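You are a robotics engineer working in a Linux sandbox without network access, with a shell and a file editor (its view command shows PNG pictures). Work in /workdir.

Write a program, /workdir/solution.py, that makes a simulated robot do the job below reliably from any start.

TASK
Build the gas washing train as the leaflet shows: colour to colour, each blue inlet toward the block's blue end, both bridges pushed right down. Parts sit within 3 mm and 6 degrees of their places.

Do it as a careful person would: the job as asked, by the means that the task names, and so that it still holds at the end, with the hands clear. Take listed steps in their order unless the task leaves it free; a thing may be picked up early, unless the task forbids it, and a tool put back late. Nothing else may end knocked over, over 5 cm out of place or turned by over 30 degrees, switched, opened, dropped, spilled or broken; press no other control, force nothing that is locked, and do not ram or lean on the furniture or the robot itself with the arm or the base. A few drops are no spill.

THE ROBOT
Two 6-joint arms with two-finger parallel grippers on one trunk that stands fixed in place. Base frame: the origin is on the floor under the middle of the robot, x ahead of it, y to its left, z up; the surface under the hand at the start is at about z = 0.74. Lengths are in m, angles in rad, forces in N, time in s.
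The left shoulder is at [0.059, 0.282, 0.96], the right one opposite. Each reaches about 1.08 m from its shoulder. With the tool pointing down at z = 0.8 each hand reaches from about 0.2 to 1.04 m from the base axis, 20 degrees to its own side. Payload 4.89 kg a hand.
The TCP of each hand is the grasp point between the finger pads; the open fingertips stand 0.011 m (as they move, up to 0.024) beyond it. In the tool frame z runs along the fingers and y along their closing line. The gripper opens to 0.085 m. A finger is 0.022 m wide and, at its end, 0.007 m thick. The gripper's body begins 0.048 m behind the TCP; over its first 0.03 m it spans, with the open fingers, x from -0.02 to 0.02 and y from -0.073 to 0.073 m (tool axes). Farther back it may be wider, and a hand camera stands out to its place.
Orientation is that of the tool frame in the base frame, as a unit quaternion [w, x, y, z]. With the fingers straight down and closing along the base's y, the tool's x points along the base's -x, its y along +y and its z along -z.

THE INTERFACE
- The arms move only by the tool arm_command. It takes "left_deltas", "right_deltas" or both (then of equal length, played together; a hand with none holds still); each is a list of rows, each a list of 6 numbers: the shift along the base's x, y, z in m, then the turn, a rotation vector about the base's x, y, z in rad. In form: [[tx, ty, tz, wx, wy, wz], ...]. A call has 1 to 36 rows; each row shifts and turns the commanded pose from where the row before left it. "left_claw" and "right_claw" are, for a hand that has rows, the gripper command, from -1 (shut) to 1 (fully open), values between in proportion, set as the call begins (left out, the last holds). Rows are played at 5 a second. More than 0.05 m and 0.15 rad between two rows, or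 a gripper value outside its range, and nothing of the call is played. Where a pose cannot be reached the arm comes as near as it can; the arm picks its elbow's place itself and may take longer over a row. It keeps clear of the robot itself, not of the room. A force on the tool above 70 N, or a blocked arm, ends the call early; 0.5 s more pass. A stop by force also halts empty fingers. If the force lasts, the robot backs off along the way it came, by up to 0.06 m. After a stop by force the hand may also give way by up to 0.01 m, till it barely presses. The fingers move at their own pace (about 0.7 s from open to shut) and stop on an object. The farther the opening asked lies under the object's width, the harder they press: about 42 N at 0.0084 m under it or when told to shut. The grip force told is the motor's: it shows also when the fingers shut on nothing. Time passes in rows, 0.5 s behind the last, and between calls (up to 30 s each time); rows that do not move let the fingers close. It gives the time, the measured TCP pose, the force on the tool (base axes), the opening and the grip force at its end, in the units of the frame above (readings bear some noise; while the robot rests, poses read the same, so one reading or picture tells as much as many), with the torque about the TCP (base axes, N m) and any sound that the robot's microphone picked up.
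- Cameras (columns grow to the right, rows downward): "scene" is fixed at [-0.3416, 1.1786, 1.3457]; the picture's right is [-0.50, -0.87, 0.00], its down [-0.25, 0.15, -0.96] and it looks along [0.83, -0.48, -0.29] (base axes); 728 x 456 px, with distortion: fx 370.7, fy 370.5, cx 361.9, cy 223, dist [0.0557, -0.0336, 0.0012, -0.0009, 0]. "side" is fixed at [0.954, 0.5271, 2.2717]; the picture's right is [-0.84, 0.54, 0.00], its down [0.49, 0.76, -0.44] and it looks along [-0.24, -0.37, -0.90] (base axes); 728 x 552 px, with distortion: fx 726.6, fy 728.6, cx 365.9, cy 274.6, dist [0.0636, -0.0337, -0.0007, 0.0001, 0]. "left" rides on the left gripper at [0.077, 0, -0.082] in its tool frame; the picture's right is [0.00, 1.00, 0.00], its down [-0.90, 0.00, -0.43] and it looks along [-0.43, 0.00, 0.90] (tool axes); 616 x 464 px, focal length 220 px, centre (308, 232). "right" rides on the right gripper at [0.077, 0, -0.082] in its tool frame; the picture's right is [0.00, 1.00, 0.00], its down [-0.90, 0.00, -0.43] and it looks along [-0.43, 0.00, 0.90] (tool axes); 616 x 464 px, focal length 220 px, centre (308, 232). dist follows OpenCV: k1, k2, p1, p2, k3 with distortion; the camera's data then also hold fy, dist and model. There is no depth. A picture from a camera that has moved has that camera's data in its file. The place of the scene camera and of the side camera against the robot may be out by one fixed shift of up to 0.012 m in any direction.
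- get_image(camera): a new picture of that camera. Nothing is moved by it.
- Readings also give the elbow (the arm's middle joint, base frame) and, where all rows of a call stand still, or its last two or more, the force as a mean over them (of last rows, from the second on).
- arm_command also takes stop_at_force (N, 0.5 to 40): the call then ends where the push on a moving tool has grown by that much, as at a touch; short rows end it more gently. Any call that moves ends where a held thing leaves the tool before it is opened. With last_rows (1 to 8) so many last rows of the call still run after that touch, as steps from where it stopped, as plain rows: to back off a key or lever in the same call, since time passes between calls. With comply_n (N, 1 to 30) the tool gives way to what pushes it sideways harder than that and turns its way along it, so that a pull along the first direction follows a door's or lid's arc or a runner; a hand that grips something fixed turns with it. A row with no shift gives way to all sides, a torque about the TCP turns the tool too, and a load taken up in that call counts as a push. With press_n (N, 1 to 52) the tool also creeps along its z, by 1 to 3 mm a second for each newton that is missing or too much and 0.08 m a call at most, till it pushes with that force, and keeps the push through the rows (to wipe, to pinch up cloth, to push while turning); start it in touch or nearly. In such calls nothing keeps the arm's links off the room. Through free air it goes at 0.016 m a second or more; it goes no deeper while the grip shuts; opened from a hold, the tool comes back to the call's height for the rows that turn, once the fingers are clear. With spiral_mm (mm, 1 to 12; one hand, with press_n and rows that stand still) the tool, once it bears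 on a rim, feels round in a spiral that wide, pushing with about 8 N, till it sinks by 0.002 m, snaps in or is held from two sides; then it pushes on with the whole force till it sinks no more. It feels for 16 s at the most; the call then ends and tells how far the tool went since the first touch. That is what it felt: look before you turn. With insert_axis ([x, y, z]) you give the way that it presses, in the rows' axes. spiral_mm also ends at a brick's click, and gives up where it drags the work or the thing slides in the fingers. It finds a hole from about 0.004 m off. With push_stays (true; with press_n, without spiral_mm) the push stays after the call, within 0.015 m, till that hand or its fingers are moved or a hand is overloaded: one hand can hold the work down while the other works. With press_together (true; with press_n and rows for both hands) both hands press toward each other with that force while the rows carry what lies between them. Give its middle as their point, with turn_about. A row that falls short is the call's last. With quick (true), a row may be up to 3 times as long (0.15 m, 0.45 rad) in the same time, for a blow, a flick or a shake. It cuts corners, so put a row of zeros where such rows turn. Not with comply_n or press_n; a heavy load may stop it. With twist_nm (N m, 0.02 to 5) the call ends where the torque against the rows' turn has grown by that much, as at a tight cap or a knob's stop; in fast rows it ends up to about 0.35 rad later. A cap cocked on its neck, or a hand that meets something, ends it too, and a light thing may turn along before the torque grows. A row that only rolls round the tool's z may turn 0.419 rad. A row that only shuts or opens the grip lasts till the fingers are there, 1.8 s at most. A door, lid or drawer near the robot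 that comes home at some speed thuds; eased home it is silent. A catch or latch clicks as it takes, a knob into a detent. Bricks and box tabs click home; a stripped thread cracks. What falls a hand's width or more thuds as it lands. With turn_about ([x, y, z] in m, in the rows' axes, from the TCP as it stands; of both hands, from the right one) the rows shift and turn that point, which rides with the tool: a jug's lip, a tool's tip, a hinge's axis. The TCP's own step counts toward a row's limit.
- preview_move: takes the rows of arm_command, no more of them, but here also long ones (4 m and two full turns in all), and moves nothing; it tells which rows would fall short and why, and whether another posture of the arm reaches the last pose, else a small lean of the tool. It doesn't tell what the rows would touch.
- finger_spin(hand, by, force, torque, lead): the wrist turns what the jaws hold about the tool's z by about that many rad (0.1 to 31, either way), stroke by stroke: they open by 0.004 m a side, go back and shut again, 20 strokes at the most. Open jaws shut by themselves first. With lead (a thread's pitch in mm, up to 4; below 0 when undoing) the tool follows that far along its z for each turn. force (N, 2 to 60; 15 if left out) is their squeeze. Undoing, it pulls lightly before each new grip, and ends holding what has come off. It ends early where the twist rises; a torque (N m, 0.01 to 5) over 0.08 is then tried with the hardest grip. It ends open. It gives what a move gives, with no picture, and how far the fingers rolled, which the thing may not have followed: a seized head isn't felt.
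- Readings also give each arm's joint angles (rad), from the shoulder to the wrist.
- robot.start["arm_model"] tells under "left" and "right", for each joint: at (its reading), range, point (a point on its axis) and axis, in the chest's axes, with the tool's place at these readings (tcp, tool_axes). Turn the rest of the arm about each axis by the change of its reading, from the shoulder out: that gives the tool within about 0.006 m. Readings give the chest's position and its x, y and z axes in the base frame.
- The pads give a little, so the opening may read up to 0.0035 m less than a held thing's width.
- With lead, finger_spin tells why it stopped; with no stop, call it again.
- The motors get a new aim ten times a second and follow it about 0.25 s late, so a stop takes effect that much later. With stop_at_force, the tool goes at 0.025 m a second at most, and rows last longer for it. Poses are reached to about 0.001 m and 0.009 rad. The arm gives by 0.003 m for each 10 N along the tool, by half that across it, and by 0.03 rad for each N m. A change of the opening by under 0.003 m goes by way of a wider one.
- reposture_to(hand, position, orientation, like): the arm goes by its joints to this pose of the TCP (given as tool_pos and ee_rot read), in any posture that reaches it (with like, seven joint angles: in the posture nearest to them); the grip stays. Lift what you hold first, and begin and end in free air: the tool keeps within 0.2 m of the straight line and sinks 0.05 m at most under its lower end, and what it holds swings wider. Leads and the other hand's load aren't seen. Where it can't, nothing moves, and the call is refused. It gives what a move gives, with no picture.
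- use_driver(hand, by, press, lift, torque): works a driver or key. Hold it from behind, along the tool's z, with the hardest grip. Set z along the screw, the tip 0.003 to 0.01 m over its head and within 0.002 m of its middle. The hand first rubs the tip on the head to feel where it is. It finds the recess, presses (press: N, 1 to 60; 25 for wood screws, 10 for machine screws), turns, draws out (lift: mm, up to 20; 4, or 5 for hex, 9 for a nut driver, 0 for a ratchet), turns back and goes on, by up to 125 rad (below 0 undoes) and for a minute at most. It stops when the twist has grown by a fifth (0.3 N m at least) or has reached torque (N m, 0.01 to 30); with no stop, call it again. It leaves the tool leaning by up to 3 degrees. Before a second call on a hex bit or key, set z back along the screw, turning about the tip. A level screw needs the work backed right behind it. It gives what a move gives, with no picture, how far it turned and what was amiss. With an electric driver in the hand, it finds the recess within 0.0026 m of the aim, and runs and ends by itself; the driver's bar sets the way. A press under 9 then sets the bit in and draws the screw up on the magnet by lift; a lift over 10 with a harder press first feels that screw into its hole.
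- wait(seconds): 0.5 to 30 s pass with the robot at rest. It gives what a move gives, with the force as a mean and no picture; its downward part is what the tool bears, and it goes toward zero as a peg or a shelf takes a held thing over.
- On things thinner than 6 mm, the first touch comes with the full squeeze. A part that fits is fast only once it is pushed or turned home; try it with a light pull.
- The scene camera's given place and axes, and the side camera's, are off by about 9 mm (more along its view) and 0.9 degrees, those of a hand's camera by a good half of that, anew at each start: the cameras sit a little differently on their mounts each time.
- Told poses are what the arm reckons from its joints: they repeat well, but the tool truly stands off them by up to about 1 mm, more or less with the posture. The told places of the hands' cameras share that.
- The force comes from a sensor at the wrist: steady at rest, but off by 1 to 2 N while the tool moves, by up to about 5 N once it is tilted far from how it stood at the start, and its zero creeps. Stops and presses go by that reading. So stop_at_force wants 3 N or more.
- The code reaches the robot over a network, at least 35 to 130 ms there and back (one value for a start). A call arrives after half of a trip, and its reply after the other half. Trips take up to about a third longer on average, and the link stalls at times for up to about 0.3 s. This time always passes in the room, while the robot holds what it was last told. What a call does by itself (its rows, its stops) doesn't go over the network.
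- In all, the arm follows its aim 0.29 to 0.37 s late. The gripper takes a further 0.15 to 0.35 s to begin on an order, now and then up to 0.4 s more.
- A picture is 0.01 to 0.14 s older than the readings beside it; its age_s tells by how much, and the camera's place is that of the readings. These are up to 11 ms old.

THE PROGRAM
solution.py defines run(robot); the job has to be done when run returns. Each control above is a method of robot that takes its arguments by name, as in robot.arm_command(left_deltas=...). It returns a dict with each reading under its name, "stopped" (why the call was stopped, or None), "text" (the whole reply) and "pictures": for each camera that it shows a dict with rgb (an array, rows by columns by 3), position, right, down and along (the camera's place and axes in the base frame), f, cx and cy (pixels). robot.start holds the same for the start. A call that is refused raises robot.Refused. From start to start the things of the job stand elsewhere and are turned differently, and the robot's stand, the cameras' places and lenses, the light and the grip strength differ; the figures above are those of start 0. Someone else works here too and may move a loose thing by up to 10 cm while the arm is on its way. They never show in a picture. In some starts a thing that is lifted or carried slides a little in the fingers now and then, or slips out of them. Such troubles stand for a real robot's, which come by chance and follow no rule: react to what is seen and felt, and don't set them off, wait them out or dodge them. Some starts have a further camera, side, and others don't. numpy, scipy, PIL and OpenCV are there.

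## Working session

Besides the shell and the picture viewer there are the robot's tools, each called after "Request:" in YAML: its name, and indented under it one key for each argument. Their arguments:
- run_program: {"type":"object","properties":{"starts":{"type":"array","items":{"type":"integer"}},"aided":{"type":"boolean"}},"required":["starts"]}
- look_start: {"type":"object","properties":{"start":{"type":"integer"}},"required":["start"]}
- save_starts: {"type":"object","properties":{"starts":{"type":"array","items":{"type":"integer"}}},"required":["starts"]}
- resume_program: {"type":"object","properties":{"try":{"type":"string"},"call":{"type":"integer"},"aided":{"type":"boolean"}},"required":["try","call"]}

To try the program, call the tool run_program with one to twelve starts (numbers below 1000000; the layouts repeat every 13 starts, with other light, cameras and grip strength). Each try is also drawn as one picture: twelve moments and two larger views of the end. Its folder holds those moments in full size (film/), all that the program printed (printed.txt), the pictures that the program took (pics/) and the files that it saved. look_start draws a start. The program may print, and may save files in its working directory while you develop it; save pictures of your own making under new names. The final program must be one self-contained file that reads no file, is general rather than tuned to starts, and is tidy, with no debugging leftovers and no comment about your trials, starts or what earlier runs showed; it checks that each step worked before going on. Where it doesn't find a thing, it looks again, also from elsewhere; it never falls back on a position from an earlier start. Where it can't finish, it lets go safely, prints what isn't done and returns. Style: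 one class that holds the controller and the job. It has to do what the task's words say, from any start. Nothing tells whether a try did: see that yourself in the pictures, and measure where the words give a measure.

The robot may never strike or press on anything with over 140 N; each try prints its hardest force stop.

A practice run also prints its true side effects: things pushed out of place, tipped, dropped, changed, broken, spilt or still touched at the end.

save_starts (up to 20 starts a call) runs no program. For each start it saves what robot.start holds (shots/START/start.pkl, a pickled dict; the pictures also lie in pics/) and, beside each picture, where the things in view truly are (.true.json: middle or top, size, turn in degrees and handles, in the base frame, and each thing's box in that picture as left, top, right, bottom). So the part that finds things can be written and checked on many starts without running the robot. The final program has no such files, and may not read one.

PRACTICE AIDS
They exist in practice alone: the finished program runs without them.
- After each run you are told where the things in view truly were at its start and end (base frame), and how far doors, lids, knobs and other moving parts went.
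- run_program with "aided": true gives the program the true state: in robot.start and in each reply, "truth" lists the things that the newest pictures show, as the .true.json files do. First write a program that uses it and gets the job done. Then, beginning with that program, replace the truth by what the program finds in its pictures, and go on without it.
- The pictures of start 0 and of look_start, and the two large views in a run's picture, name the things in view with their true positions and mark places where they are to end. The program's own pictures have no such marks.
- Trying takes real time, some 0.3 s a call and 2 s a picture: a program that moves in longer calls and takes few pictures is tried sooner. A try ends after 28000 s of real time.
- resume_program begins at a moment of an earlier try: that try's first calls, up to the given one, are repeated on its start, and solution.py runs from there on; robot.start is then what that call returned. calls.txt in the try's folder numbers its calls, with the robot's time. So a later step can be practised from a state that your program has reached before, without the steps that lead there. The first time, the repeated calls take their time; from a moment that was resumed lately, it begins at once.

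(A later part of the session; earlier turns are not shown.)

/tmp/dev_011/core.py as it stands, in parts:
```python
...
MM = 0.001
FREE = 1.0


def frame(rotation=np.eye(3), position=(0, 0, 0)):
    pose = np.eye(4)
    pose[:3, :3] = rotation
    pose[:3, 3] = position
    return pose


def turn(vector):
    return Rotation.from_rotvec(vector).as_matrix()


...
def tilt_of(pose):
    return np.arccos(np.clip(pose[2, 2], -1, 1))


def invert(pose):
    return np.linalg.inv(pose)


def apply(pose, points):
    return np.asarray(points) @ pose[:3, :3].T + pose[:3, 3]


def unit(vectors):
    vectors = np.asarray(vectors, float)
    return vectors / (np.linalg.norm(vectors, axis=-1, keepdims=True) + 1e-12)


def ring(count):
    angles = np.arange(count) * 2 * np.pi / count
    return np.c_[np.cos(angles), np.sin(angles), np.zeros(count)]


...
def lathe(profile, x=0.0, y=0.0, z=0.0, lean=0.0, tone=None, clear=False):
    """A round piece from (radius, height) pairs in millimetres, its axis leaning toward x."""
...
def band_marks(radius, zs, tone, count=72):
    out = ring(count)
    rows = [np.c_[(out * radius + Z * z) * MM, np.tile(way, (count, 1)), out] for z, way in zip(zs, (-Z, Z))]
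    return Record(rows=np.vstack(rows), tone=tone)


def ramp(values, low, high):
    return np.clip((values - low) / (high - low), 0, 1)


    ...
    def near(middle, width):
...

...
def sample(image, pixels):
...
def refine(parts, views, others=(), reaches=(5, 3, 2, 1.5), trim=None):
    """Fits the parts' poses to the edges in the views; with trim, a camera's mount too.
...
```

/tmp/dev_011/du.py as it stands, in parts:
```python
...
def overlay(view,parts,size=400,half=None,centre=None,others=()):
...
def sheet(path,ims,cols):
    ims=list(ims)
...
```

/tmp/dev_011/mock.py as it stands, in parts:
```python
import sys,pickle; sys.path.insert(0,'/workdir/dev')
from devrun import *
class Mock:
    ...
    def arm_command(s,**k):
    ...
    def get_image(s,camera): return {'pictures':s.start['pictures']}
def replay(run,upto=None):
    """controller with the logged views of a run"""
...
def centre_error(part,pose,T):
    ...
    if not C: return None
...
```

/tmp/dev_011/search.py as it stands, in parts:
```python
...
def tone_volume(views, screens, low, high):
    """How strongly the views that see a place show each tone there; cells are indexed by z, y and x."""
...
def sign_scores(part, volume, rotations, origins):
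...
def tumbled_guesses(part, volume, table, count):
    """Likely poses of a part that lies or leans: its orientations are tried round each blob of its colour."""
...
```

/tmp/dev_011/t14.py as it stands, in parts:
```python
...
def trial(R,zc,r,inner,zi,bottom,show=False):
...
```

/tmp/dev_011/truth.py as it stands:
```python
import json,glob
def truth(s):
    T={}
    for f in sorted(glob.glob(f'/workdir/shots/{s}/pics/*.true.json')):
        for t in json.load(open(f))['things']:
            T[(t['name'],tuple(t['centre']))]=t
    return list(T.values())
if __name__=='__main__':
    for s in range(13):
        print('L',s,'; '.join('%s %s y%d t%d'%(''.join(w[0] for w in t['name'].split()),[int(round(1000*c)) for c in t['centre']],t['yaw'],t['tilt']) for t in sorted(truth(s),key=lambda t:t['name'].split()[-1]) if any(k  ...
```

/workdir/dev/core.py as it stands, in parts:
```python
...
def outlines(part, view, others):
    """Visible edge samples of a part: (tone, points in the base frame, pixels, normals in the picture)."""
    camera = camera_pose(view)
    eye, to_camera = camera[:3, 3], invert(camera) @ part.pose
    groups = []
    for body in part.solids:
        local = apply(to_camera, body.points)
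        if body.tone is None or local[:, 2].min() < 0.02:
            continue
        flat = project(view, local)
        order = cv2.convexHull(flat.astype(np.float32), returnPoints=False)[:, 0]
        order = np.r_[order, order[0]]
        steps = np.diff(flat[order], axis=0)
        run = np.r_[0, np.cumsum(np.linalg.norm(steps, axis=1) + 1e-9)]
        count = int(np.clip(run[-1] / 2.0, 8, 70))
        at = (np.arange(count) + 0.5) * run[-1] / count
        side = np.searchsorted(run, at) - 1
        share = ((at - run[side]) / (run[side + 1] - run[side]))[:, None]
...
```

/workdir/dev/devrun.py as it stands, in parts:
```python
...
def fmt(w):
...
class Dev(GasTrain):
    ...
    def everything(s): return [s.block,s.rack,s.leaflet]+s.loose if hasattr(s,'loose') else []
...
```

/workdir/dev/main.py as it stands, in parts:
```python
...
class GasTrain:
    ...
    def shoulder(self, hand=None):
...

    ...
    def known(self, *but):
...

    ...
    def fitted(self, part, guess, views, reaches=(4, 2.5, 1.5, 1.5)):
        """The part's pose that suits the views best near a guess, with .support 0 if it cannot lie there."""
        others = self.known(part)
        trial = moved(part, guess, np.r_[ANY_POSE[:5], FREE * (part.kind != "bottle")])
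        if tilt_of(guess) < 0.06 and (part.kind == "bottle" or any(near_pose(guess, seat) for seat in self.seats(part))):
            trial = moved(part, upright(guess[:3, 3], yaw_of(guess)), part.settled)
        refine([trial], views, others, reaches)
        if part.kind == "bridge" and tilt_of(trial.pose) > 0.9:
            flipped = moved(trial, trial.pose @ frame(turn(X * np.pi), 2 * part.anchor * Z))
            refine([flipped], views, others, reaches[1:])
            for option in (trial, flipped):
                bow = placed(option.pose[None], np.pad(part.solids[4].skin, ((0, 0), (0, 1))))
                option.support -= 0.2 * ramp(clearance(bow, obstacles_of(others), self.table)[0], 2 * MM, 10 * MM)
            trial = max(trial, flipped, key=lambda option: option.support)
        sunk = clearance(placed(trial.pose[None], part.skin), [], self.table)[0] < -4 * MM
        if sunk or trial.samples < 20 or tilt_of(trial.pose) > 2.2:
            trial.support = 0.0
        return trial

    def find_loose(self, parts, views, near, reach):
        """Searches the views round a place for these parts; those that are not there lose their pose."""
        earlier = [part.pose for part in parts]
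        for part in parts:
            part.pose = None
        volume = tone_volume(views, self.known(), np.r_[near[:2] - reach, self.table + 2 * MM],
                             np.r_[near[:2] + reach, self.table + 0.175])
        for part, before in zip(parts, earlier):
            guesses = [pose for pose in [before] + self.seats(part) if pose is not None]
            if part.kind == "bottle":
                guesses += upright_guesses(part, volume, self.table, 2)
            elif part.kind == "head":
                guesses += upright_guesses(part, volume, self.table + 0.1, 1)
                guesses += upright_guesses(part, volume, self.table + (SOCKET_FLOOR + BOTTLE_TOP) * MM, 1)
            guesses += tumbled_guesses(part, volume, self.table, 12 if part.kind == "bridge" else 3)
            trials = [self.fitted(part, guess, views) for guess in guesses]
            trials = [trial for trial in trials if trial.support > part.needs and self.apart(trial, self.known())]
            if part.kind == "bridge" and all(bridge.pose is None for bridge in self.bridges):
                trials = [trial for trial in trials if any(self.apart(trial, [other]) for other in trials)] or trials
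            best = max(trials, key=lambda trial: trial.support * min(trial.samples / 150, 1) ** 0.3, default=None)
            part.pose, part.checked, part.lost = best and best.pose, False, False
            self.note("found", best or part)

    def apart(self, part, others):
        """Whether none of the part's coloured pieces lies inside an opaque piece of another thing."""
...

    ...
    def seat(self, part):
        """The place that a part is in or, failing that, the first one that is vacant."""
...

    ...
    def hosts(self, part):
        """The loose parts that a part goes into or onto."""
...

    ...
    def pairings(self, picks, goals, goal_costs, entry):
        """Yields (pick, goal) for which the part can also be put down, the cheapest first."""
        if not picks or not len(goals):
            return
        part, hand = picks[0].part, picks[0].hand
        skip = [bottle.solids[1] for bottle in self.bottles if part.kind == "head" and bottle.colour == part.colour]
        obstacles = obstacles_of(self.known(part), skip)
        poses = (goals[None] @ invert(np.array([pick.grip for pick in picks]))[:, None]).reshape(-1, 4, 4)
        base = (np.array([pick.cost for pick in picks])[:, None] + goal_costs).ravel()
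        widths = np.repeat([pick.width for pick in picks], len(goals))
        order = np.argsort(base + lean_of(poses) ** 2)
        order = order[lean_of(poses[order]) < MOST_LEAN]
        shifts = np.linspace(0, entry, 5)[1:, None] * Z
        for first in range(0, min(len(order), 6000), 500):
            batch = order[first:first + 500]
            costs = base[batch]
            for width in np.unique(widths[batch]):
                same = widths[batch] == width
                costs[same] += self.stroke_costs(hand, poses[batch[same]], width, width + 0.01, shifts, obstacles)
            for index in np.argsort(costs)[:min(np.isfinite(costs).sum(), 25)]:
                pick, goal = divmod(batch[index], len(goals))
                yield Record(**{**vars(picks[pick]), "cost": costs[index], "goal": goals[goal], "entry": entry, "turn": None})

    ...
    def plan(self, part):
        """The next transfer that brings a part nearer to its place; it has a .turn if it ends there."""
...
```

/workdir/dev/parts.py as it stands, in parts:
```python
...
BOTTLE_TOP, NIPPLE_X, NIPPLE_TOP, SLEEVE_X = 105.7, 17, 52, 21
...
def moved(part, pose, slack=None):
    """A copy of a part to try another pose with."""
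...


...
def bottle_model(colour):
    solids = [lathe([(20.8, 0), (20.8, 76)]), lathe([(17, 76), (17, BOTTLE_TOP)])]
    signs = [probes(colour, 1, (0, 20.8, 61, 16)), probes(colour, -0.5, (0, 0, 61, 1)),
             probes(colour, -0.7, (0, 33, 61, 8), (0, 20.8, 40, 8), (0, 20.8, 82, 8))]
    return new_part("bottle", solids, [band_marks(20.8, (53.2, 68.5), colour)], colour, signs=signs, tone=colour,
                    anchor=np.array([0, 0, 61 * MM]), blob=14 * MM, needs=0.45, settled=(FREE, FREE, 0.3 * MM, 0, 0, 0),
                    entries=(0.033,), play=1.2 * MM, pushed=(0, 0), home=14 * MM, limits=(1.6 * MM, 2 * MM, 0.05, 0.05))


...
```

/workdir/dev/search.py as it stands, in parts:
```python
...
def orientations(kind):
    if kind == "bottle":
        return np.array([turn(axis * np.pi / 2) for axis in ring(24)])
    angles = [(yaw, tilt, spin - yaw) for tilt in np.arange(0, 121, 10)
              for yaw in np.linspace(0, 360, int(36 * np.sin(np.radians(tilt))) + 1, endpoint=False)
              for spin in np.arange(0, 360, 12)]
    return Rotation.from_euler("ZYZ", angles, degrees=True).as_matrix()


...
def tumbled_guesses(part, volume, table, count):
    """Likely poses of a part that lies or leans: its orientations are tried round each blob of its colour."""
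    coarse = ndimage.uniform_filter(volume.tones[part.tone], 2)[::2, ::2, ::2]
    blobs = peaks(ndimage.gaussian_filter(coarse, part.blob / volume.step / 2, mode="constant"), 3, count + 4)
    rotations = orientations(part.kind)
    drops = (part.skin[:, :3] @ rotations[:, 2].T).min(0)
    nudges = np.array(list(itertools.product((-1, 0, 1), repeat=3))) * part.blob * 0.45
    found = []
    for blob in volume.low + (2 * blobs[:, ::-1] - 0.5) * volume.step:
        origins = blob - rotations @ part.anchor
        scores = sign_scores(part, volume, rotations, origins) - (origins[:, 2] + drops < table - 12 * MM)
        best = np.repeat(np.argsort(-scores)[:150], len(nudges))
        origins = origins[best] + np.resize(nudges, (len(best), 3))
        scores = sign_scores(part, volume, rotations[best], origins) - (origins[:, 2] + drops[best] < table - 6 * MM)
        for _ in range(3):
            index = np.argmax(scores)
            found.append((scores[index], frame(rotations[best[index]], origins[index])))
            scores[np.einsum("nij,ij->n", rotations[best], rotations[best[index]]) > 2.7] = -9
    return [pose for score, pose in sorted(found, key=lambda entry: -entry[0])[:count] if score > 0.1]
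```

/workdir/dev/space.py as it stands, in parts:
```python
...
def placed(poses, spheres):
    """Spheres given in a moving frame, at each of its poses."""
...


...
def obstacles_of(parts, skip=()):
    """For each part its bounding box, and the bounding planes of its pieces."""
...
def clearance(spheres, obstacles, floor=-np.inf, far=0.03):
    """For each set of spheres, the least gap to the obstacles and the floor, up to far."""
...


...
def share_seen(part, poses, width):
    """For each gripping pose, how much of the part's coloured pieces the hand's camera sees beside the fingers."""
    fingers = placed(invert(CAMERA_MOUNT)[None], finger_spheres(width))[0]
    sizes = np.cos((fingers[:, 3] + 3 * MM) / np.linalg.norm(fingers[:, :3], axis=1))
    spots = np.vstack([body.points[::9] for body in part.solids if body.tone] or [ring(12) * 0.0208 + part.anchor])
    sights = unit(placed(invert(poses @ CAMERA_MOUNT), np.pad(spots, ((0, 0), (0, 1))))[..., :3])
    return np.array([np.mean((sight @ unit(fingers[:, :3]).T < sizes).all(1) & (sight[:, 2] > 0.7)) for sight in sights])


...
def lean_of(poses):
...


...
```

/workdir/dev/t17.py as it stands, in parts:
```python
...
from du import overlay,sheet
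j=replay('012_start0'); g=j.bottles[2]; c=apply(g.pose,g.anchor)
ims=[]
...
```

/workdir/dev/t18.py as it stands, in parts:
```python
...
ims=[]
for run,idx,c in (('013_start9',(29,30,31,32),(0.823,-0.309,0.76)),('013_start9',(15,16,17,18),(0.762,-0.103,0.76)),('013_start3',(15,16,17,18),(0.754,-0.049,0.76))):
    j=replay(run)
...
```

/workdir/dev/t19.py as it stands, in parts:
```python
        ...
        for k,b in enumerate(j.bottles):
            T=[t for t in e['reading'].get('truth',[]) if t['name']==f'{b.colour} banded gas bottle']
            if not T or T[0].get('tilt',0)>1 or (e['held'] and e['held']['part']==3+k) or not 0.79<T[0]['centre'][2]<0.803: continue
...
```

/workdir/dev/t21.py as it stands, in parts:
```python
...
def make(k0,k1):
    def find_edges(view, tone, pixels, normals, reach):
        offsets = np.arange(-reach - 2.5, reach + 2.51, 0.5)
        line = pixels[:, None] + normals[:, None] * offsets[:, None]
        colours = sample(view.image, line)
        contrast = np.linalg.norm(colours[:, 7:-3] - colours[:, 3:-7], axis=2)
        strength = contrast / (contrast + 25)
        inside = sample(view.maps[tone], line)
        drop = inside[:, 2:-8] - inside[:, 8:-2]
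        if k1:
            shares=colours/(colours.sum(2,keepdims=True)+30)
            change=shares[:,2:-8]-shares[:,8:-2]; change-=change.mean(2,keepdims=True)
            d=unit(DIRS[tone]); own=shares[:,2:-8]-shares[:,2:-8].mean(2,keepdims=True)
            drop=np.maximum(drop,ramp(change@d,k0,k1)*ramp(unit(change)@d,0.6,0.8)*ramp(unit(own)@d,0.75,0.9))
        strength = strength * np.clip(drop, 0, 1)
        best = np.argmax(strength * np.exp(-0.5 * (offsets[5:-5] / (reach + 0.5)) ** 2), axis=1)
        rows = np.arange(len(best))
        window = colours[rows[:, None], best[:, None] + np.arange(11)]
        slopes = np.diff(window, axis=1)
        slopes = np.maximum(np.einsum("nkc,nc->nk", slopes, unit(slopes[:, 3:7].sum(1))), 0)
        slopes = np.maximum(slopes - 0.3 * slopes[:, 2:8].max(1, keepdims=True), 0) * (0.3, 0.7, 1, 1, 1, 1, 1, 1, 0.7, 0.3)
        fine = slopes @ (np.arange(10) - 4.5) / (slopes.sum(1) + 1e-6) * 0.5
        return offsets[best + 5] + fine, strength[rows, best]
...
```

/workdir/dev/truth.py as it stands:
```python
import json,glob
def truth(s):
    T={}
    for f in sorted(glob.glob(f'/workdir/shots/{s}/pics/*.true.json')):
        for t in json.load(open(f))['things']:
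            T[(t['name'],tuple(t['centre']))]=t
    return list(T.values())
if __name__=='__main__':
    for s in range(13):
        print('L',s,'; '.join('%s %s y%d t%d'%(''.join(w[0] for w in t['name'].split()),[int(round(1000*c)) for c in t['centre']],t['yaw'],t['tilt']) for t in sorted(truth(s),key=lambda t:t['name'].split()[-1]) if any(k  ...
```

```bash
cd /workdir; cat > solution.py <<'E'
import numpy as np
def run(robot):
    r=robot.start; p0=np.array(r['right_tool_pos'])
    def pos(r): return np.array(r['right_tool_pos'])
    def go(r,goal,stride,force):
        d=goal-pos(r); n=int(np.ceil(np.linalg.norm(d)/stride))+0 or 1
        return robot.arm_command(right_deltas=[list(d/n)+[0,0,0]]*min(n,35)+[[0.]*6],stop_at_force=force)
    def extra(r): return [l[:260] for l in r['text'].split('\n') if not l.startswith(('left_','right_','chest','time','stopped')) and 'joints allow' not in l]
    def truth(r):
        g=robot.get_image(camera='right'); T={t['name']:t for t in g['truth']}; b=T['green banded gas bottle']
        return np.round((np.array(b['centre'])-pos(r))*1000,1),b['tilt'],T['bottle block']['centre']
    for (dx,dy),press,sp in (((0,0),9,3),((1.5,0),9,3),((-2,0),12,3),((0,2),12,4),((0,-2.5),9,4),((3,0),9,4),((-.5,-.5),12,2)):
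        r=go(r,np.r_[pos(r)[:2],p0[2]],0.004,25); r=go(r,p0+(dx/1000,dy/1000,0),0.002,25)
        r=go(r,pos(r)-(0,0,0.036),0.0012,5); t=r['time_s']
        print('offset',dx,dy,'stall',np.round((pos(r)-p0)*1000,1))
        if pos(r)[2]>p0[2]-0.02:
            r=robot.arm_command(right_deltas=[[0.]*6]*2,press_n=press,spiral_mm=sp)
            print('  spiral',press,sp,np.round((pos(r)-p0)*1000,1),'%.1f s'%(r['time_s']-t),r['right_ft_force'],r['stopped'],extra(r))
        print('  ',truth(r))
E
```

```text
(no output)
```

Request:
resume_program:
  try: "012_start1"
  call: 69
  aided: true

```text
start 1: the program ran to its end; ended at 272 s after 33 calls; force stops 0; side effects: train bottle green is still touched; picture: runs/014_start1/film.png
truly, at the start (base frame, m): bottle block middle [0.565, -0.203, 0.757], turned -37.0 degrees; red banded gas bottle middle [0.838, -0.357, 0.792], turned -111.0 degrees; red bottle head middle [0.65, -0.021, 0.757], turned -24.0 degrees; yellow banded gas bottle middle [0.468, -0.01, 0.792], turned 98.0 degrees; yellow bottle head middle [0.563, 0.056, 0.823], turned -45.0 degrees; green banded gas bottle middle [0.543, -0.033, 0.792], turned 136.0 degrees; green bottle head middle [0.707, 0.121, 0.763], turned 151.0 degrees; glass bridge middle [0.63, 0.012, 0.781], turned 45.0 degrees; glass bridge middle [0.686, 0.069, 0.781], turned 45.0 degrees; head rack middle [0.627, 0.071, 0.79], turned -45.0 degrees; right hotplate plug middle [0.663, 0.494, 0.786], turned -45.0 degrees; gas train leaflet middle [0.979, -0.043, 0.873], turned -89.0 degrees
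truly, at the end (base frame, m): bottle block middle [0.565, -0.203, 0.757], turned -37.0 degrees; red banded gas bottle middle [0.506, -0.159, 0.801], turned 46.0 degrees; red bottle head middle [0.65, -0.021, 0.757], turned -24.0 degrees; yellow banded gas bottle middle [0.567, -0.205, 0.801], turned -105.0 degrees; yellow bottle head middle [0.563, 0.056, 0.823], turned -45.0 degrees; green banded gas bottle middle [0.628, -0.251, 0.801], turned -62.0 degrees; green bottle head middle [0.707, 0.121, 0.763], turned 151.0 degrees; glass bridge middle [0.63, 0.012, 0.781], turned 45.0 degrees; glass bridge middle [0.686, 0.069, 0.781], turned 45.0 degrees; head rack middle [0.627, 0.071, 0.79], turned -45.0 degrees; gas train leaflet middle [0.979, -0.043, 0.873], turned -89.0 degrees
offset 0 0 stall [  0.3   0.8 -33.2]
   (array([  0.2,  -0.1, -21.4]), 0, [0.565, -0.203, 0.757])
offset 1.5 0 stall [  1.5   0.5 -11.3]
  spiral 9 3 [  0.5   1.1 -33.3] 6.8 s [-0.4, -1.0, 0.8] stopped in row 2 (right hand): it sank and bears again, or is held from two sides; the commanded pose is now the measured one ['the right tool went since the first touch: [-0.0011, 0.0008, -0.0222]']
   (array([  0. ,  -0.4, -21.3]), 1, [0.565, -0.203, 0.757])
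offset -2 0 stall [ -1.2   0.9 -12.7]
  spiral 12 3 [  0.    1.  -34.2] 6.2 s [-0.1, -0.2, 1.1] stopped in row 2 (right hand): it sank and bears again, or is held from two sides; the commanded pose is now the measured one ['the right tool went since the first touch: [0.0015, 0.0005, -0.0214]']
   (array([  0.5,  -0.3, -20.4]), 0, [0.565, -0.203, 0.757])
offset 0 2 stall [  0.3   1.5 -13.2]
  spiral 12 4 [  0.    1.3 -35. ] 9.0 s [-0.3, 0.1, 1.4] stopped in row 2 (right hand): it sank and bears again, or is held from two sides; the commanded pose is now the measured one ['the right tool went since the first touch: [-0.0007, -0.0001, -0.0219]']
   (array([  0.5,  -0.6, -19.6]), 1, [0.565, -0.203, 0.757])
offset 0 -2.5 stall [ -0.4  -1.8 -12.4]
  spiral 9 4 [ -0.3   0.3 -35.2] 9.5 s [-0.3, -0.4, 0.5] stopped in row 2 (right hand): it sank and bears again, or is held from two sides; the commanded pose is now the measured one ['the right tool went since the first touch: [-0.0002, 0.0021, -0.023]']
   (array([  0.8,  -0.6, -19.4]), 1, [0.565, -0.203, 0.757])
offset 3 0 stall [  3.4   0.1 -10.7]
  spiral 9 4 [  0.1   0.  -36. ] 8.5 s [-0.3, -0.3, 1.4] stopped in row 2 (right hand): it sank and bears again, or is held from two sides; the commanded pose is now the measured one ['the right tool went since the first touch: [-0.003, 0.0001, -0.0251]']
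   (array([  0.4,  -0.3, -19.6]), 0, [0.565, -0.203, 0.757])
offset -0.5 -0.5 stall [  0.   -0.4 -36. ]
   (array([  0.5,  -0.9, -19.6]), 0, [0.565, -0.203, 0.757])
```

```bash
cd /workdir; cp -r dev /tmp/dev_012; python3 - <<'E'
import sys; sys.path.insert(0,'/workdir/dev'); from ed import *
sub('core','FREE = 1.0\n','FREE = 1.0\nTINTS = {"pale red": (0.82, -0.41, -0.41), "pale yellow": (0.53, 0.27, -0.8), "pale green": (-0.63, 0.77, -0.14)}\n')
sub('core','''        inside = sample(view.maps[tone], line)
        drop = inside[:, 2:-8] - inside[:, 8:-2]
''','''        inside = sample(view.maps[tone.removeprefix("pale ")], line)
        drop = inside[:, 2:-8] - inside[:, 8:-2]
        if tone in TINTS:
            tints = (colours - colours.mean(2, keepdims=True)) / (colours.sum(2, keepdims=True) + 30)
            own, change = tints[:, 2:-8], tints[:, 2:-8] - tints[:, 8:-2]
            drop = np.maximum(drop, ramp(change @ TINTS[tone], 0.02, 0.08) * ramp(unit(change) @ TINTS[tone], 0.6, 0.8)
                              * ramp(unit(own) @ TINTS[tone], 0.75, 0.9))
''')
sub('parts','[band_marks(20.8, (53.2, 68.5), colour)]','[band_marks(20.8, (53.2, 68.5), f"pale {colour}")]')
E
python3 --version; cat > dev/t22.py <<'E'
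# lying bottles: search and flip
import sys; sys.path.insert(0,'dev')
from mock import *
from du import overlay,sheet
CASES=[('013_start9',18,0),('013_start9',25,1),('013_start9',32,2),('013_start3',18,0),('013_start3',25,1),('013_start3',32,2),('013_start1',25,1),('013_start2',25,1),('012_start0',82,2)]
ims=[]
for run,i,k in CASES:
    j=replay(run); e=j.D['log'][i]
    for p,q in zip(j.everything(),e['poses']): p.pose=q
    b=j.bottles[k]; views=j.all[i-3:i+1]
    T=[t for n in range(i-3,i+1) for t in j.D['log'][n]['reading']['truth'] if t['name']==f'{b.colour} banded gas bottle']
    j.find_loose([b],views,np.array(T[-1]['centre']),0.35)
    print(run,T[-1]['centre'],T[-1]['tilt'],b.pose is not None and centre_error(b,b.pose,T[-1:])[0],fmt(j.leaflet))
E
python3 dev/t22.py
```

```text
Python 3.13.15
[0 p34 t221] found <red bottle [ 803.1 -137.9  761.2] yaw 50.6 tilt 90.5 sup 0.95/228>
013_start9 [0.762, -0.103, 0.76] 90 [ 1.0674 -0.9366  0.7567] <leaflet [ 952.2 -315.1  740. ] yaw -120.7 tilt 0.0 sup 0.00/0>
[0 p34 t221] found <yellow bottle [ 659.9 -343.5  763.9] yaw -54.7 tilt 92.0 sup 0.97/232>
013_start9 [0.713, -0.3, 0.761] 90 [-12.2238 -10.6211   1.0511] <leaflet [ 952.2 -315.1  740. ] yaw -120.7 tilt 0.0 sup 0.00/0>
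[0 p34 t221] found <green bottle [ 851.3 -263.4  760.4] yaw -30.7 tilt 89.4 sup 0.89/230>
013_start9 [0.823, -0.309, 0.76] 90 [1.248  0.5989 0.9484] <leaflet [ 952.2 -315.1  740. ] yaw -120.7 tilt 0.0 sup 0.00/0>
[0 p44 t296] found <red bottle [808.3  -7.7 759.1] yaw -49.7 tilt 88.8 sup 0.96/228>
013_start3 [0.754, -0.049, 0.761] 90 [13.5568  8.2149 -0.8008] <leaflet [939.  -56.3 740. ] yaw -83.2 tilt 0.0 sup 0.00/0>
[0 p44 t296] found <yellow bottle [621.1  30.7 792.6] yaw -48.0 tilt 105.8 sup 0.95/218>
013_start3 [0.579, -0.019, 0.773] 74 [ 9.9541 10.7618  5.2527] <leaflet [939.  -56.3 740. ] yaw -83.2 tilt 0.0 sup 0.00/0>
[0 p44 t296] found <green bottle [ 705.8 -172.3  762. ] yaw 165.7 tilt 91.1 sup 0.94/228>
013_start3 [0.758, -0.16, 0.761] 90 [-0.7572 -1.9008 -0.0081] <leaflet [939.  -56.3 740. ] yaw -83.2 tilt 0.0 sup 0.00/0>
[0 p96 t592] found <yellow bottle [ 785.6 -183.7  740.1] yaw -0.2 tilt 0.0 sup 0.91/131>
013_start1 [0.785, -0.184, 0.792] 0 [0.5995 0.2896 0.5982] <leaflet [981.3 -45.3 740. ] yaw -88.8 tilt 0.0 sup 0.00/0>
[0 p72 t470] found <yellow bottle [740.1  10.  740.1] yaw -0.1 tilt 0.0 sup 0.89/124>
013_start2 [0.742, 0.01, 0.792] 0 [-1.8963 -0.0199  0.5706] <leaflet [926.9 -62.3 740. ] yaw -82.2 tilt 0.0 sup 0.00/0>
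[0 p96 t505] found <green bottle [ 655.  -331.4  760.2] yaw 39.3 tilt 89.7 sup 0.91/203>
012_start0 [0.611, -0.28, 0.761] 90 [ 10.3971 -11.0511  -0.5376] <leaflet [922.1 -12.4 740. ] yaw -78.3 tilt 0.0 sup 0.00/0>
```

```bash
cd /workdir; cat > dev/t23.py <<'E'
# lying bottles: flip test
import sys; sys.path.insert(0,'dev')
from mock import *
from du import overlay,sheet
CASES=[('013_start9',18,0),('013_start9',25,1),('013_start9',32,2),('013_start3',18,0),('013_start3',25,1),('013_start3',32,2),('012_start0',82,2)]
ims=[]; store=[]
for run,i,k in CASES:
    j=replay(run); e=j.D['log'][i]; j.note=lambda *a:0
    for p,q in zip(j.everything(),e['poses']): p.pose=q
    b=j.bottles[k]; views=j.all[i-3:i+1]
    T=[t for n in range(i-3,i+1) for t in j.D['log'][n]['reading']['truth'] if t['name']==f'{b.colour} banded gas bottle']
    j.find_loose([b],views,np.array(T[-1]['centre']),0.35)
    flip=frame(turn(X*np.pi),2*b.anchor*Z)
    if np.linalg.norm(centre_error(b,b.pose,T[-1:])[0])>8: b.pose=b.pose@flip
    store.append((b,views,j.known(b)))
    for name,solids in (('neck',[lathe([(12.6,86),(12.6,103)],tone='any')]),('white',[lathe([(12.6,86),(12.6,103)],tone='white')]),('body',[lathe([(20.4,0),(20.4,72)],tone='any')])):
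        out=[]
        for v in views:
            s=[]
            for pose in (b.pose,b.pose@flip):
                t=moved(b,pose,np.zeros(6)); t.solids=solids; t.marks=[]; refine([t],[v],j.known(b),(1.5,)); s.append(t.support)
            out.append('%.2f/%.2f'%tuple(s))
        print(run,k,name,*out)
    t=moved(b,b.pose); t.solids=[lathe([(12.6,86),(12.6,103)],tone='any'),lathe([(20.4,0),(20.4,72)],tone='any')]
    ims+=[overlay(v,[t],size=380,half=52,centre=apply(b.pose,[0,0,.052])) for v in views[1:3]]
sheet('v/a.png',ims[:12],4); pickle.dump(store,open('/tmp/lying.pkl','wb'))
E
python3 dev/t23.py
```

```text
013_start9 0 neck 0.59/0.74 0.77/0.41 0.83/0.30 1.00/0.43
013_start9 0 white 0.64/0.30 0.77/0.00 0.83/0.09 1.00/0.00
013_start9 0 body 0.79/0.57 0.60/0.53 0.66/0.52 0.78/0.47
013_start9 1 neck 0.82/0.23 0.88/0.25 1.00/0.50 0.82/0.39
013_start9 1 white 0.82/0.09 0.88/0.12 1.00/0.00 0.77/0.00
013_start9 1 body 0.66/0.36 0.85/0.36 0.79/0.42 0.79/0.36
013_start9 2 neck 0.88/0.38 0.88/0.62 0.86/0.29 0.82/0.61
013_start9 2 white 0.84/0.04 0.84/0.04 0.82/0.00 0.82/0.26
013_start9 2 body 0.72/0.37 0.88/0.40 0.75/0.45 0.75/0.49
013_start3 0 neck 0.73/0.14 0.65/0.43 0.68/0.41 0.91/0.35
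013_start3 0 white 0.73/0.00 0.61/0.13 0.68/0.14 0.91/0.00
013_start3 0 body 0.76/0.25 0.73/0.44 0.69/0.59 0.67/0.25
013_start3 1 neck 0.71/0.46 0.85/0.27 0.74/0.61 0.80/0.22
013_start3 1 white 0.71/0.17 0.85/0.00 0.74/0.09 0.76/0.00
013_start3 1 body 0.63/0.43 0.73/0.77 0.64/0.48 0.69/0.32
013_start3 2 neck 0.84/0.25 0.62/0.29 0.43/0.41 1.00/0.27
013_start3 2 white 0.88/0.00 0.67/0.00 0.48/0.05 1.00/0.00
013_start3 2 body 0.57/0.28 0.73/0.60 0.73/0.48 0.68/0.33
012_start0 2 neck 0.86/0.43 0.00/0.23 0.85/0.24 0.88/0.30
012_start0 2 white 0.86/0.10 0.00/0.05 0.78/0.00 0.84/0.00
012_start0 2 body 0.55/0.46 0.69/0.72 0.69/0.39 0.59/0.22
```

View /workdir/v/a.png

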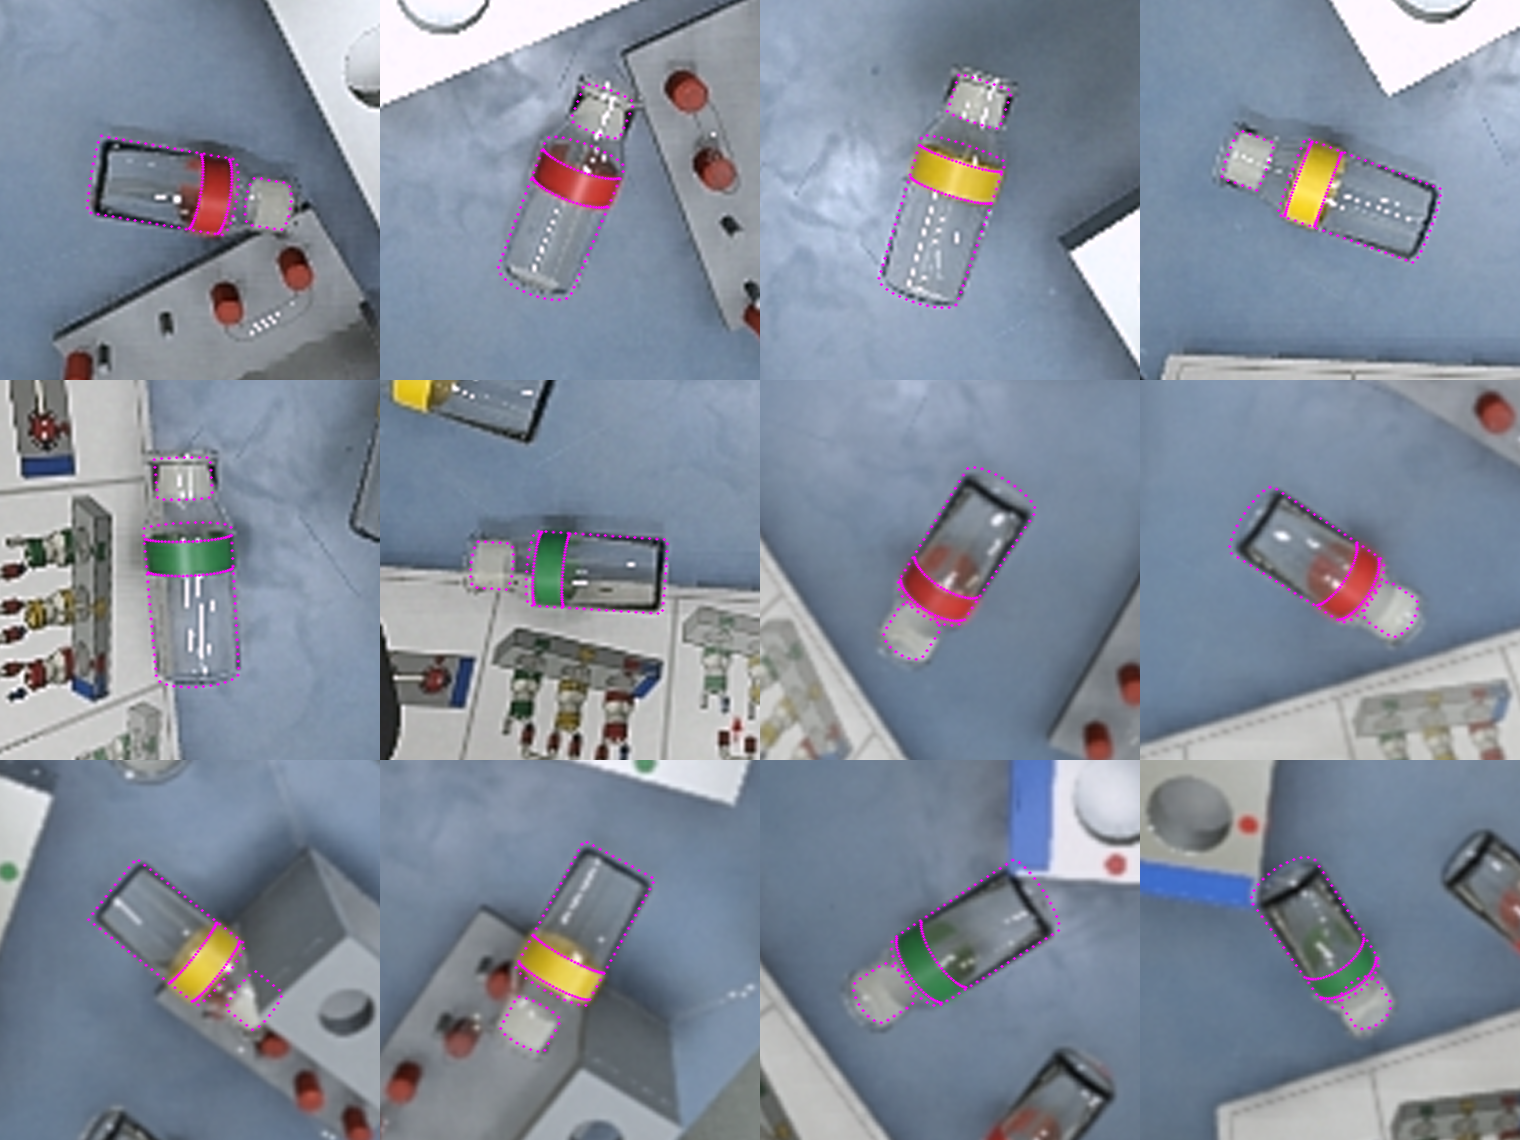

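```bash
cd /workdir; python3 - <<'E'
import sys; sys.path.insert(0,'/workdir/dev'); from ed import *
sub('core','''        if body.tone is None or local[:, 2].min() < 0.02:
            continue
''','''        end_on = abs(unit(local.mean(0)) @ to_camera[:3, 2]) > 0.7
        if body.tone is None or local[:, 2].min() < 0.02 or part.kind == "bottle" and end_on:
            continue
''')
sub('parts','''    solids = [lathe([(20.8, 0), (20.8, 76)]), lathe([(17, 76), (17, BOTTLE_TOP)])]
''','''    solids = [lathe([(20.8, 0), (20.8, 76)]), lathe([(17, 76), (17, BOTTLE_TOP)]),
              lathe([(12.6, 86), (12.6, 103)], tone="white", clear=True)]
''')
sub('parts','blob=14 * MM, needs=0.45,','blob=14 * MM, needs=0.55,')
sub('search','''        return np.array([turn(axis * np.pi / 2) for axis in ring(24)])''','''        return np.array([turn(axis * tilt) for axis in ring(24) for tilt in np.radians((30, 60, 90))])''')
sub('space','''    spots = np.vstack([body.points[::9] for body in part.solids if body.tone] or [ring(12) * 0.0208 + part.anchor])
''','''    spots = np.vstack([body.points[::9] for body in part.solids if body.tone])
    if part.kind == "bottle":
        spots = ring(12) * 0.0208 + part.anchor
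''')
sub('main','''        if part.kind == "bridge" and tilt_of(trial.pose) > 0.9:
            flipped = moved(trial, trial.pose @ frame(turn(X * np.pi), 2 * part.anchor * Z))
            refine([flipped], views, others, reaches[1:])
            for option in (trial, flipped):
''','''        if part.kind != "head" and tilt_of(trial.pose) > 0.9:
            flipped = moved(trial, trial.pose @ frame(turn(X * np.pi), 2 * part.anchor * Z))
            refine([flipped], views, others, reaches[1:])
            for option in (trial, flipped) if part.kind == "bridge" else ():
''')
sub('main','''        skip = [bottle.solids[1] for bottle in self.bottles if part.kind == "head" and bottle.colour == part.colour]
''','''        skip = self.hosts(part)[0].solids[1:] if part.kind == "head" else ()
''')
E
python3 dev/t22.py | cut -c1-120; cat dev/t4.py
```

```text
[0 p34 t221] found <red bottle [ 802.9 -137.8  760.6] yaw 49.4 tilt 89.9 sup 0.91/321>
013_start9 [0.762, -0.103, 0.76] 90 [ 0.9017 -0.8573  0.7608] <leaflet [ 952.2 -315.1  740. ] yaw -120.7 tilt 0.0 sup 0.
[0 p34 t221] found <yellow bottle [ 754.9 -267.3  760.1] yaw -53.7 tilt 88.6 sup 0.94/325>
013_start9 [0.713, -0.3, 0.761] 90 [ 0.9723 -0.175   0.3478] <leaflet [ 952.2 -315.1  740. ] yaw -120.7 tilt 0.0 sup 0.0
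[0 p34 t221] found <green bottle none>
013_start9 [0.823, -0.309, 0.76] 90 False <leaflet [ 952.2 -315.1  740. ] yaw -120.7 tilt 0.0 sup 0.00/0>
[0 p44 t296] found <red bottle [713.9 -84.5 761.6] yaw -49.7 tilt 90.9 sup 0.91/320>
013_start3 [0.754, -0.049, 0.761] 90 [ 0.4964 -2.2178 -0.2141] <leaflet [939.  -56.3 740. ] yaw -83.2 tilt 0.0 sup 0.00/
[0 p44 t296] found <yellow bottle [546.4 -59.2 758.7] yaw -30.9 tilt 73.8 sup 0.94/292>
013_start3 [0.579, -0.019, 0.773] 74 [-0.03   -1.709   0.3877] <leaflet [939.  -56.3 740. ] yaw -83.2 tilt 0.0 sup 0.00/
[0 p44 t296] found <green bottle [ 706.1 -172.3  760.9] yaw -78.4 tilt 89.9 sup 0.89/322>
013_start3 [0.758, -0.16, 0.761] 90 [-0.4594 -1.8748 -0.0417] <leaflet [939.  -56.3 740. ] yaw -83.2 tilt 0.0 sup 0.00/0
[0 p96 t592] found <yellow bottle [ 785.6 -183.7  740.1] yaw -0.2 tilt 0.0 sup 0.91/131>
013_start1 [0.785, -0.184, 0.792] 0 [0.5995 0.2896 0.5982] <leaflet [981.3 -45.3 740. ] yaw -88.8 tilt 0.0 sup 0.00/0>
[0 p72 t470] found <yellow bottle [740.1  10.  740.1] yaw -0.1 tilt 0.0 sup 0.89/124>
013_start2 [0.742, 0.01, 0.792] 0 [-1.8963 -0.0199  0.5706] <leaflet [926.9 -62.3 740. ] yaw -82.2 tilt 0.0 sup 0.00/0>
[0 p96 t505] found <green bottle [ 577.1 -238.1  760.2] yaw -141.7 tilt 89.7 sup 0.90/277>
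012_start0 [0.611, -0.28, 0.761] 90 [-0.1151  1.7105 -0.6009] <leaflet [922.1 -12.4 740. ] yaw -78.3 tilt 0.0 sup 0.00/0
import sys; sys.path.insert(0,'dev')
from mock import *
from truth import truth
import os
for s in map(int,sys.argv[1:]):
    j=replay(f'007_start{s}'); T=truth(s); V=j.all[2:]; j.note=lambda *a:None
    f=f'v/poses{s}.pkl'
    if not os.path.exists(f):
        j.find_loose(j.loose,V,(j.block.pose[:3,3]+j.rack.pose[:3,3])/2,.55); pickle.dump([p.pose for p in j.loose],open(f,'wb'))
        print('L',s,['-' if p.pose is None else '%.0f,%.0f'%against(p,p.pose,T) for p in j.loose])
    for p,q in zip(j.loose,pickle.load(open(f,'rb'))): p.pose=q
    j.table_points=[p.pose[:3,3] for p in j.known()]; j.room_points.append(j.shoulder('left')+(.3,0,0))
    out=[]
    for p in j.loose:
        if p.kind not in os.environ.get("K","bottle head bridge"): p.pose=j.seat(p); continue
        for k in range(4):
            if p.pose is None or j.seat(p) is None: break
            t=time.time()
            try: pl=j.plan(p); fin=pl.turn is not None
            except RuntimeError as e: out.append('!!'+str(e)); p.pose=j.seat(p); break
            G=invert(pl.grip)
            out.append('%s%s %s c%.1f l%.0f/%.0f w%.0f+%.0f%s%s'%(pl.part.name[0]+pl.part.kind[:2],'' if fin else '~',pl.hand[0],pl.cost,np.degrees(lean_of(pl.part.pose@G)),np.degrees(lean_of(pl.goal@G)),pl.width*1000,(pl.opening-pl.width)*1000,
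               ' turn' if fin and p.kind=='head' and abs(yaw_of(invert(j.seat(p))@pl.goal))>.01 else '',' %.0fs'%(time.time()-t) if time.time()-t>3 else ''))
            pl.part.pose=j.seat(p) if fin else pl.goal
            if fin: break
        else: p.pose=j.seat(p)
    print('L',s,' | '.join(out),flush=True)
```

```bash
cd /workdir; cat > /tmp/a.py <<'E'
import sys; sys.path.insert(0,'dev')
from mock import *
j=replay('013_start9'); i=32; e=j.D['log'][i]
for p,q in zip(j.everything(),e['poses']): p.pose=q
b=j.bottles[2]; b.pose=None; views=j.all[i-3:i+1]; near=np.array([0.823, -0.309, 0.76])
vol=tone_volume(views,j.known(),np.r_[near[:2]-.35,j.table+2*MM],np.r_[near[:2]+.35,j.table+.175])
for g in tumbled_guesses(b,vol,j.table,8):
    t=j.fitted(b,g,views); print(apply(g,b.anchor)*1000,np.degrees(tilt_of(g)).round(),sign_scores(b,vol,g[None,:3,:3],g[None,:3,3]),fmt(t),j.apart(t,j.known()))
true=frame(Rotation.align_vectors([unit([0.823-.8513,-0.309+.2634,0])],[Z])[0].as_matrix(),(.8513,-.2634,.7604))
print(apply(true,b.anchor),sign_scores(b,vol,true[None,:3,:3],true[None,:3,3]),fmt(j.fitted(b,true,views)),j.apart(moved(b,true),j.known()))
E
python3 /tmp/a.py
```

```text
[795.8  23.5 878.8] 60.0 [0.3] <green bottle [807.5  -8.4 822.7] yaw 4.4 tilt 42.3 sup 0.11/339> True
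[795.8  23.5 878.8] 60.0 [0.3] <green bottle [746.3  31.1 903.9] yaw -9.2 tilt 127.9 sup 0.00/237> True
[795.8  23.5 878.8] 90.0 [0.3] <green bottle [750.6  72.6 863.4] yaw 45.3 tilt 86.2 sup 0.13/306> True
[ 819.5 -312.2  764.5] 90.0 [0.3] <green bottle [ 851.3 -263.3  760.8] yaw -31.1 tilt 89.9 sup 0.89/324> True
[ 819.5 -312.2  764.5] 90.0 [0.2] <green bottle [ 851.3 -263.3  760.7] yaw -31.4 tilt 89.9 sup 0.89/326> True
[ 819.5 -312.2  764.5] 90.0 [0.2] <green bottle [ 851.3 -263.3  760.8] yaw -31.2 tilt 89.9 sup 0.88/324> True
[ 0.8 -0.3  0.8] [0.2] <green bottle [ 851.3 -263.3  760.7] yaw -31.1 tilt 89.9 sup 0.89/323> True
```

```bash
cd /workdir; python3 - <<'E'
import sys; sys.path.insert(0,'/workdir/dev'); from ed import *
sub('search','[:count] if score > 0.1]','[:count] if score > 0.03]')
sub('main','12 if part.kind == "bridge" else 3)','6 if part.kind == "head" else 12)')
E
python3 dev/t22.py | grep -v found | cut -c1-80; cat > dev/t24.py <<'E'
# planning for lying bottles
import sys; sys.path.insert(0,'dev')
from mock import *
def show(j,p,out,steps=4):
    for k in range(steps):
        t=time.time()
        try: pl=j.plan(p); fin=pl.turn is not None
        except RuntimeError as e: out.append('!!'+str(e)+' %.0fs'%(time.time()-t)); return False
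        G=invert(pl.grip)
        out.append('%s%s %s c%.1f l%.0f/%.0f w%.0f+%.0f%s'%(pl.part.name[0]+pl.part.kind[:2],'' if fin else '~',pl.hand[0],pl.cost,np.degrees(lean_of(pl.part.pose@G)),np.degrees(lean_of(pl.goal@G)),pl.width*1000,(pl.opening-pl.width)*1000,' %.0fs'%(time.time()-t) if time.time()-t>3 else ''))
        pl.part.pose=pl.goal
        if fin: return True
    out.append('!!long'); return False
def scene(s):
    j=replay(f'007_start{s}'); j.note=lambda *a:None
    for p,q in zip(j.loose,pickle.load(open(f'v/poses{s}.pkl','rb'))): p.pose=q
    j.table_points=[p.pose[:3,3] for p in j.known()]; j.room_points.append(j.shoulder('left')+(.3,0,0)); return j
if __name__=='__main__':
  rng=np.random.default_rng(int(sys.argv[1])); kind=sys.argv[2]
  for s in map(int,sys.argv[3:]):
    for n in range(4):
        j=scene(s); k=rng.integers(3) if kind=='bottle' else 3+rng.integers(3) if kind=='head' else 6+rng.integers(2); p=j.loose[k]
        for q in j.loose[:k]: q.pose=j.seat(q)
        start=p.pose[:3,3]
        for _ in range(1000):
            c=start+(j.block.pose[:3,3]-start)*rng.uniform(0,1)+np.r_[rng.normal(0,.06,2),0]
            R=turn(Z*rng.uniform(0,7))@(turn(X*np.pi/2)@turn(Z*rng.uniform(0,7)) if kind!='bridge' else turn(X*1.71))
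            if kind=='head' and p.colour!='red': R=Rotation.align_vectors([unit(R[:,2]+Z*.14)],[R[:,2]])[0].as_matrix()@R
            p.pose=frame(R,np.r_[c[:2]-(R@p.anchor)[:2],j.table-(p.skin[:,:3]@R[2]).min()])
            g=clearance(placed(p.pose[None],p.skin),obstacles_of(j.known(p)))[0]
            if 0<g and (n%2 or g<.004): break
        out=[]; show(j,p,out); print('L',s,'gap %.0f'%(g*1000),' | '.join(out),flush=True)
E
ls v/poses*.pkl | tr '\n' ' '; nproc; (for a in "0 1" "2 3" "5 7" "9 10"; do python3 dev/t24.py 1 bottle $a > "/tmp/o_$a.txt" 2>&1 & done; wait); cat /tmp/o_*.txt; rm /tmp/o_*
```

```text
013_start9 [0.762, -0.103, 0.76] 90 [ 0.9017 -0.8573  0.7608] <leaflet [ 952.2 -
013_start9 [0.713, -0.3, 0.761] 90 [ 0.9677 -0.1419  0.2709] <leaflet [ 952.2 -3
013_start9 [0.823, -0.309, 0.76] 90 [1.0858 0.8414 0.848 ] <leaflet [ 952.2 -315
013_start3 [0.754, -0.049, 0.761] 90 [ 0.4964 -2.2178 -0.2141] <leaflet [939.  -
013_start3 [0.579, -0.019, 0.773] 74 [-0.03   -1.709   0.3877] <leaflet [939.  -
013_start3 [0.758, -0.16, 0.761] 90 [-0.4594 -1.8748 -0.0417] <leaflet [939.  -5
013_start1 [0.785, -0.184, 0.792] 0 [0.5995 0.2896 0.5982] <leaflet [981.3 -45.3
013_start2 [0.742, 0.01, 0.792] 0 [-1.8963 -0.0199  0.5706] <leaflet [926.9 -62.
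012_start0 [0.611, -0.28, 0.761] 90 [-0.1151  1.7105 -0.6009] <leaflet [922.1 -1
v/poses0.pkl v/poses1.pkl v/poses10.pkl v/poses11.pkl v/poses2.pkl v/poses3.pkl v/poses4.pkl v/poses5.pkl v/poses6.pkl v/poses7.pkl v/poses8.pkl v/poses9.pkl 2
L 0 gap 0 ybo r c2.0 l42/48 w42+16 4s
L 0 gap 2 ybo r c2.9 l42/48 w42+8
L 0 gap 2 !!the green bottle cannot be gripped 11s
L 0 gap 9 ybo r c2.7 l43/48 w42+16
L 1 gap 2 gbo r c2.1 l30/60 w42+16
L 1 gap 30 rbo r c2.8 l2/90 w42+16
L 1 gap 3 rhe~ r c1.9 l4/4 w24+16 30s | bbr~ r c0.6 l10/10 w9+16 27s | gbo~ r c6.0 l5/90 w42+16 11s | gbo r c0.5 l0/0 w42+16 7s
L 1 gap 17 rbo r c1.7 l42/48 w42+16
L 2 gap 1 ybo r c2.4 l30/60 w42+16 5s
L 2 gap 4 !!the yellow bottle cannot be gripped 17s
L 2 gap 3 rbo r c2.3 l31/60 w42+16
L 2 gap 30 ybo r c2.6 l31/60 w42+16
L 3 gap 2 yhe~ r c2.4 l9/9 w24+16 34s | gbo r c1.9 l30/60 w42+16
L 3 gap 23 ybo r c2.0 l30/60 w42+16 3s
L 3 gap 1 ghe~ r c2.5 l20/20 w8+16 27s | ybo l c2.7 l32/60 w42+16 4s
L 3 gap 17 rbo r c2.3 l31/60 w42+16
L 5 gap 3 ybo r c2.4 l43/48 w42+16 3s
L 5 gap 3 gbo~ r c1.8 l12/12 w42+16 39s | bbr~ r c1.7 l1/0 w9+16 44s | ybo r c6.5 l22/90 w42+8 8s
L 5 gap 3 rbo r c1.9 l42/48 w42+16
L 5 gap 26 rbo r c1.8 l42/48 w42+16 4s
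L 7 gap 1 ybo r c2.2 l31/60 w42+16
L 7 gap 30 ybo r c4.0 l4/90 w42+16 6s
L 7 gap 3 rbo r c2.0 l30/60 w42+16
L 7 gap 30 rbo r c2.6 l31/60 w42+16
L 9 gap 2 gbo~ r c0.5 l0/0 w42+16 20s | !!the yellow bottle cannot be gripped 15s
L 9 gap 12 !!the yellow bottle cannot be gripped 15s
L 9 gap 0 rbo r c2.0 l30/60 w42+16
L 9 gap 30 gbo~ r c0.5 l0/0 w42+16 15s | !!the red bottle cannot be gripped 9s
L 10 gap 2 gbo r c2.0 l30/60 w42+16 4s
L 10 gap 30 ybo r c2.3 l31/60 w42+16
L 10 gap 3 gbo~ r c0.5 l0/0 w42+16 12s | !!the red bottle cannot be gripped 11s
L 10 gap 30 gbo r c1.8 l30/60 w42+16
```

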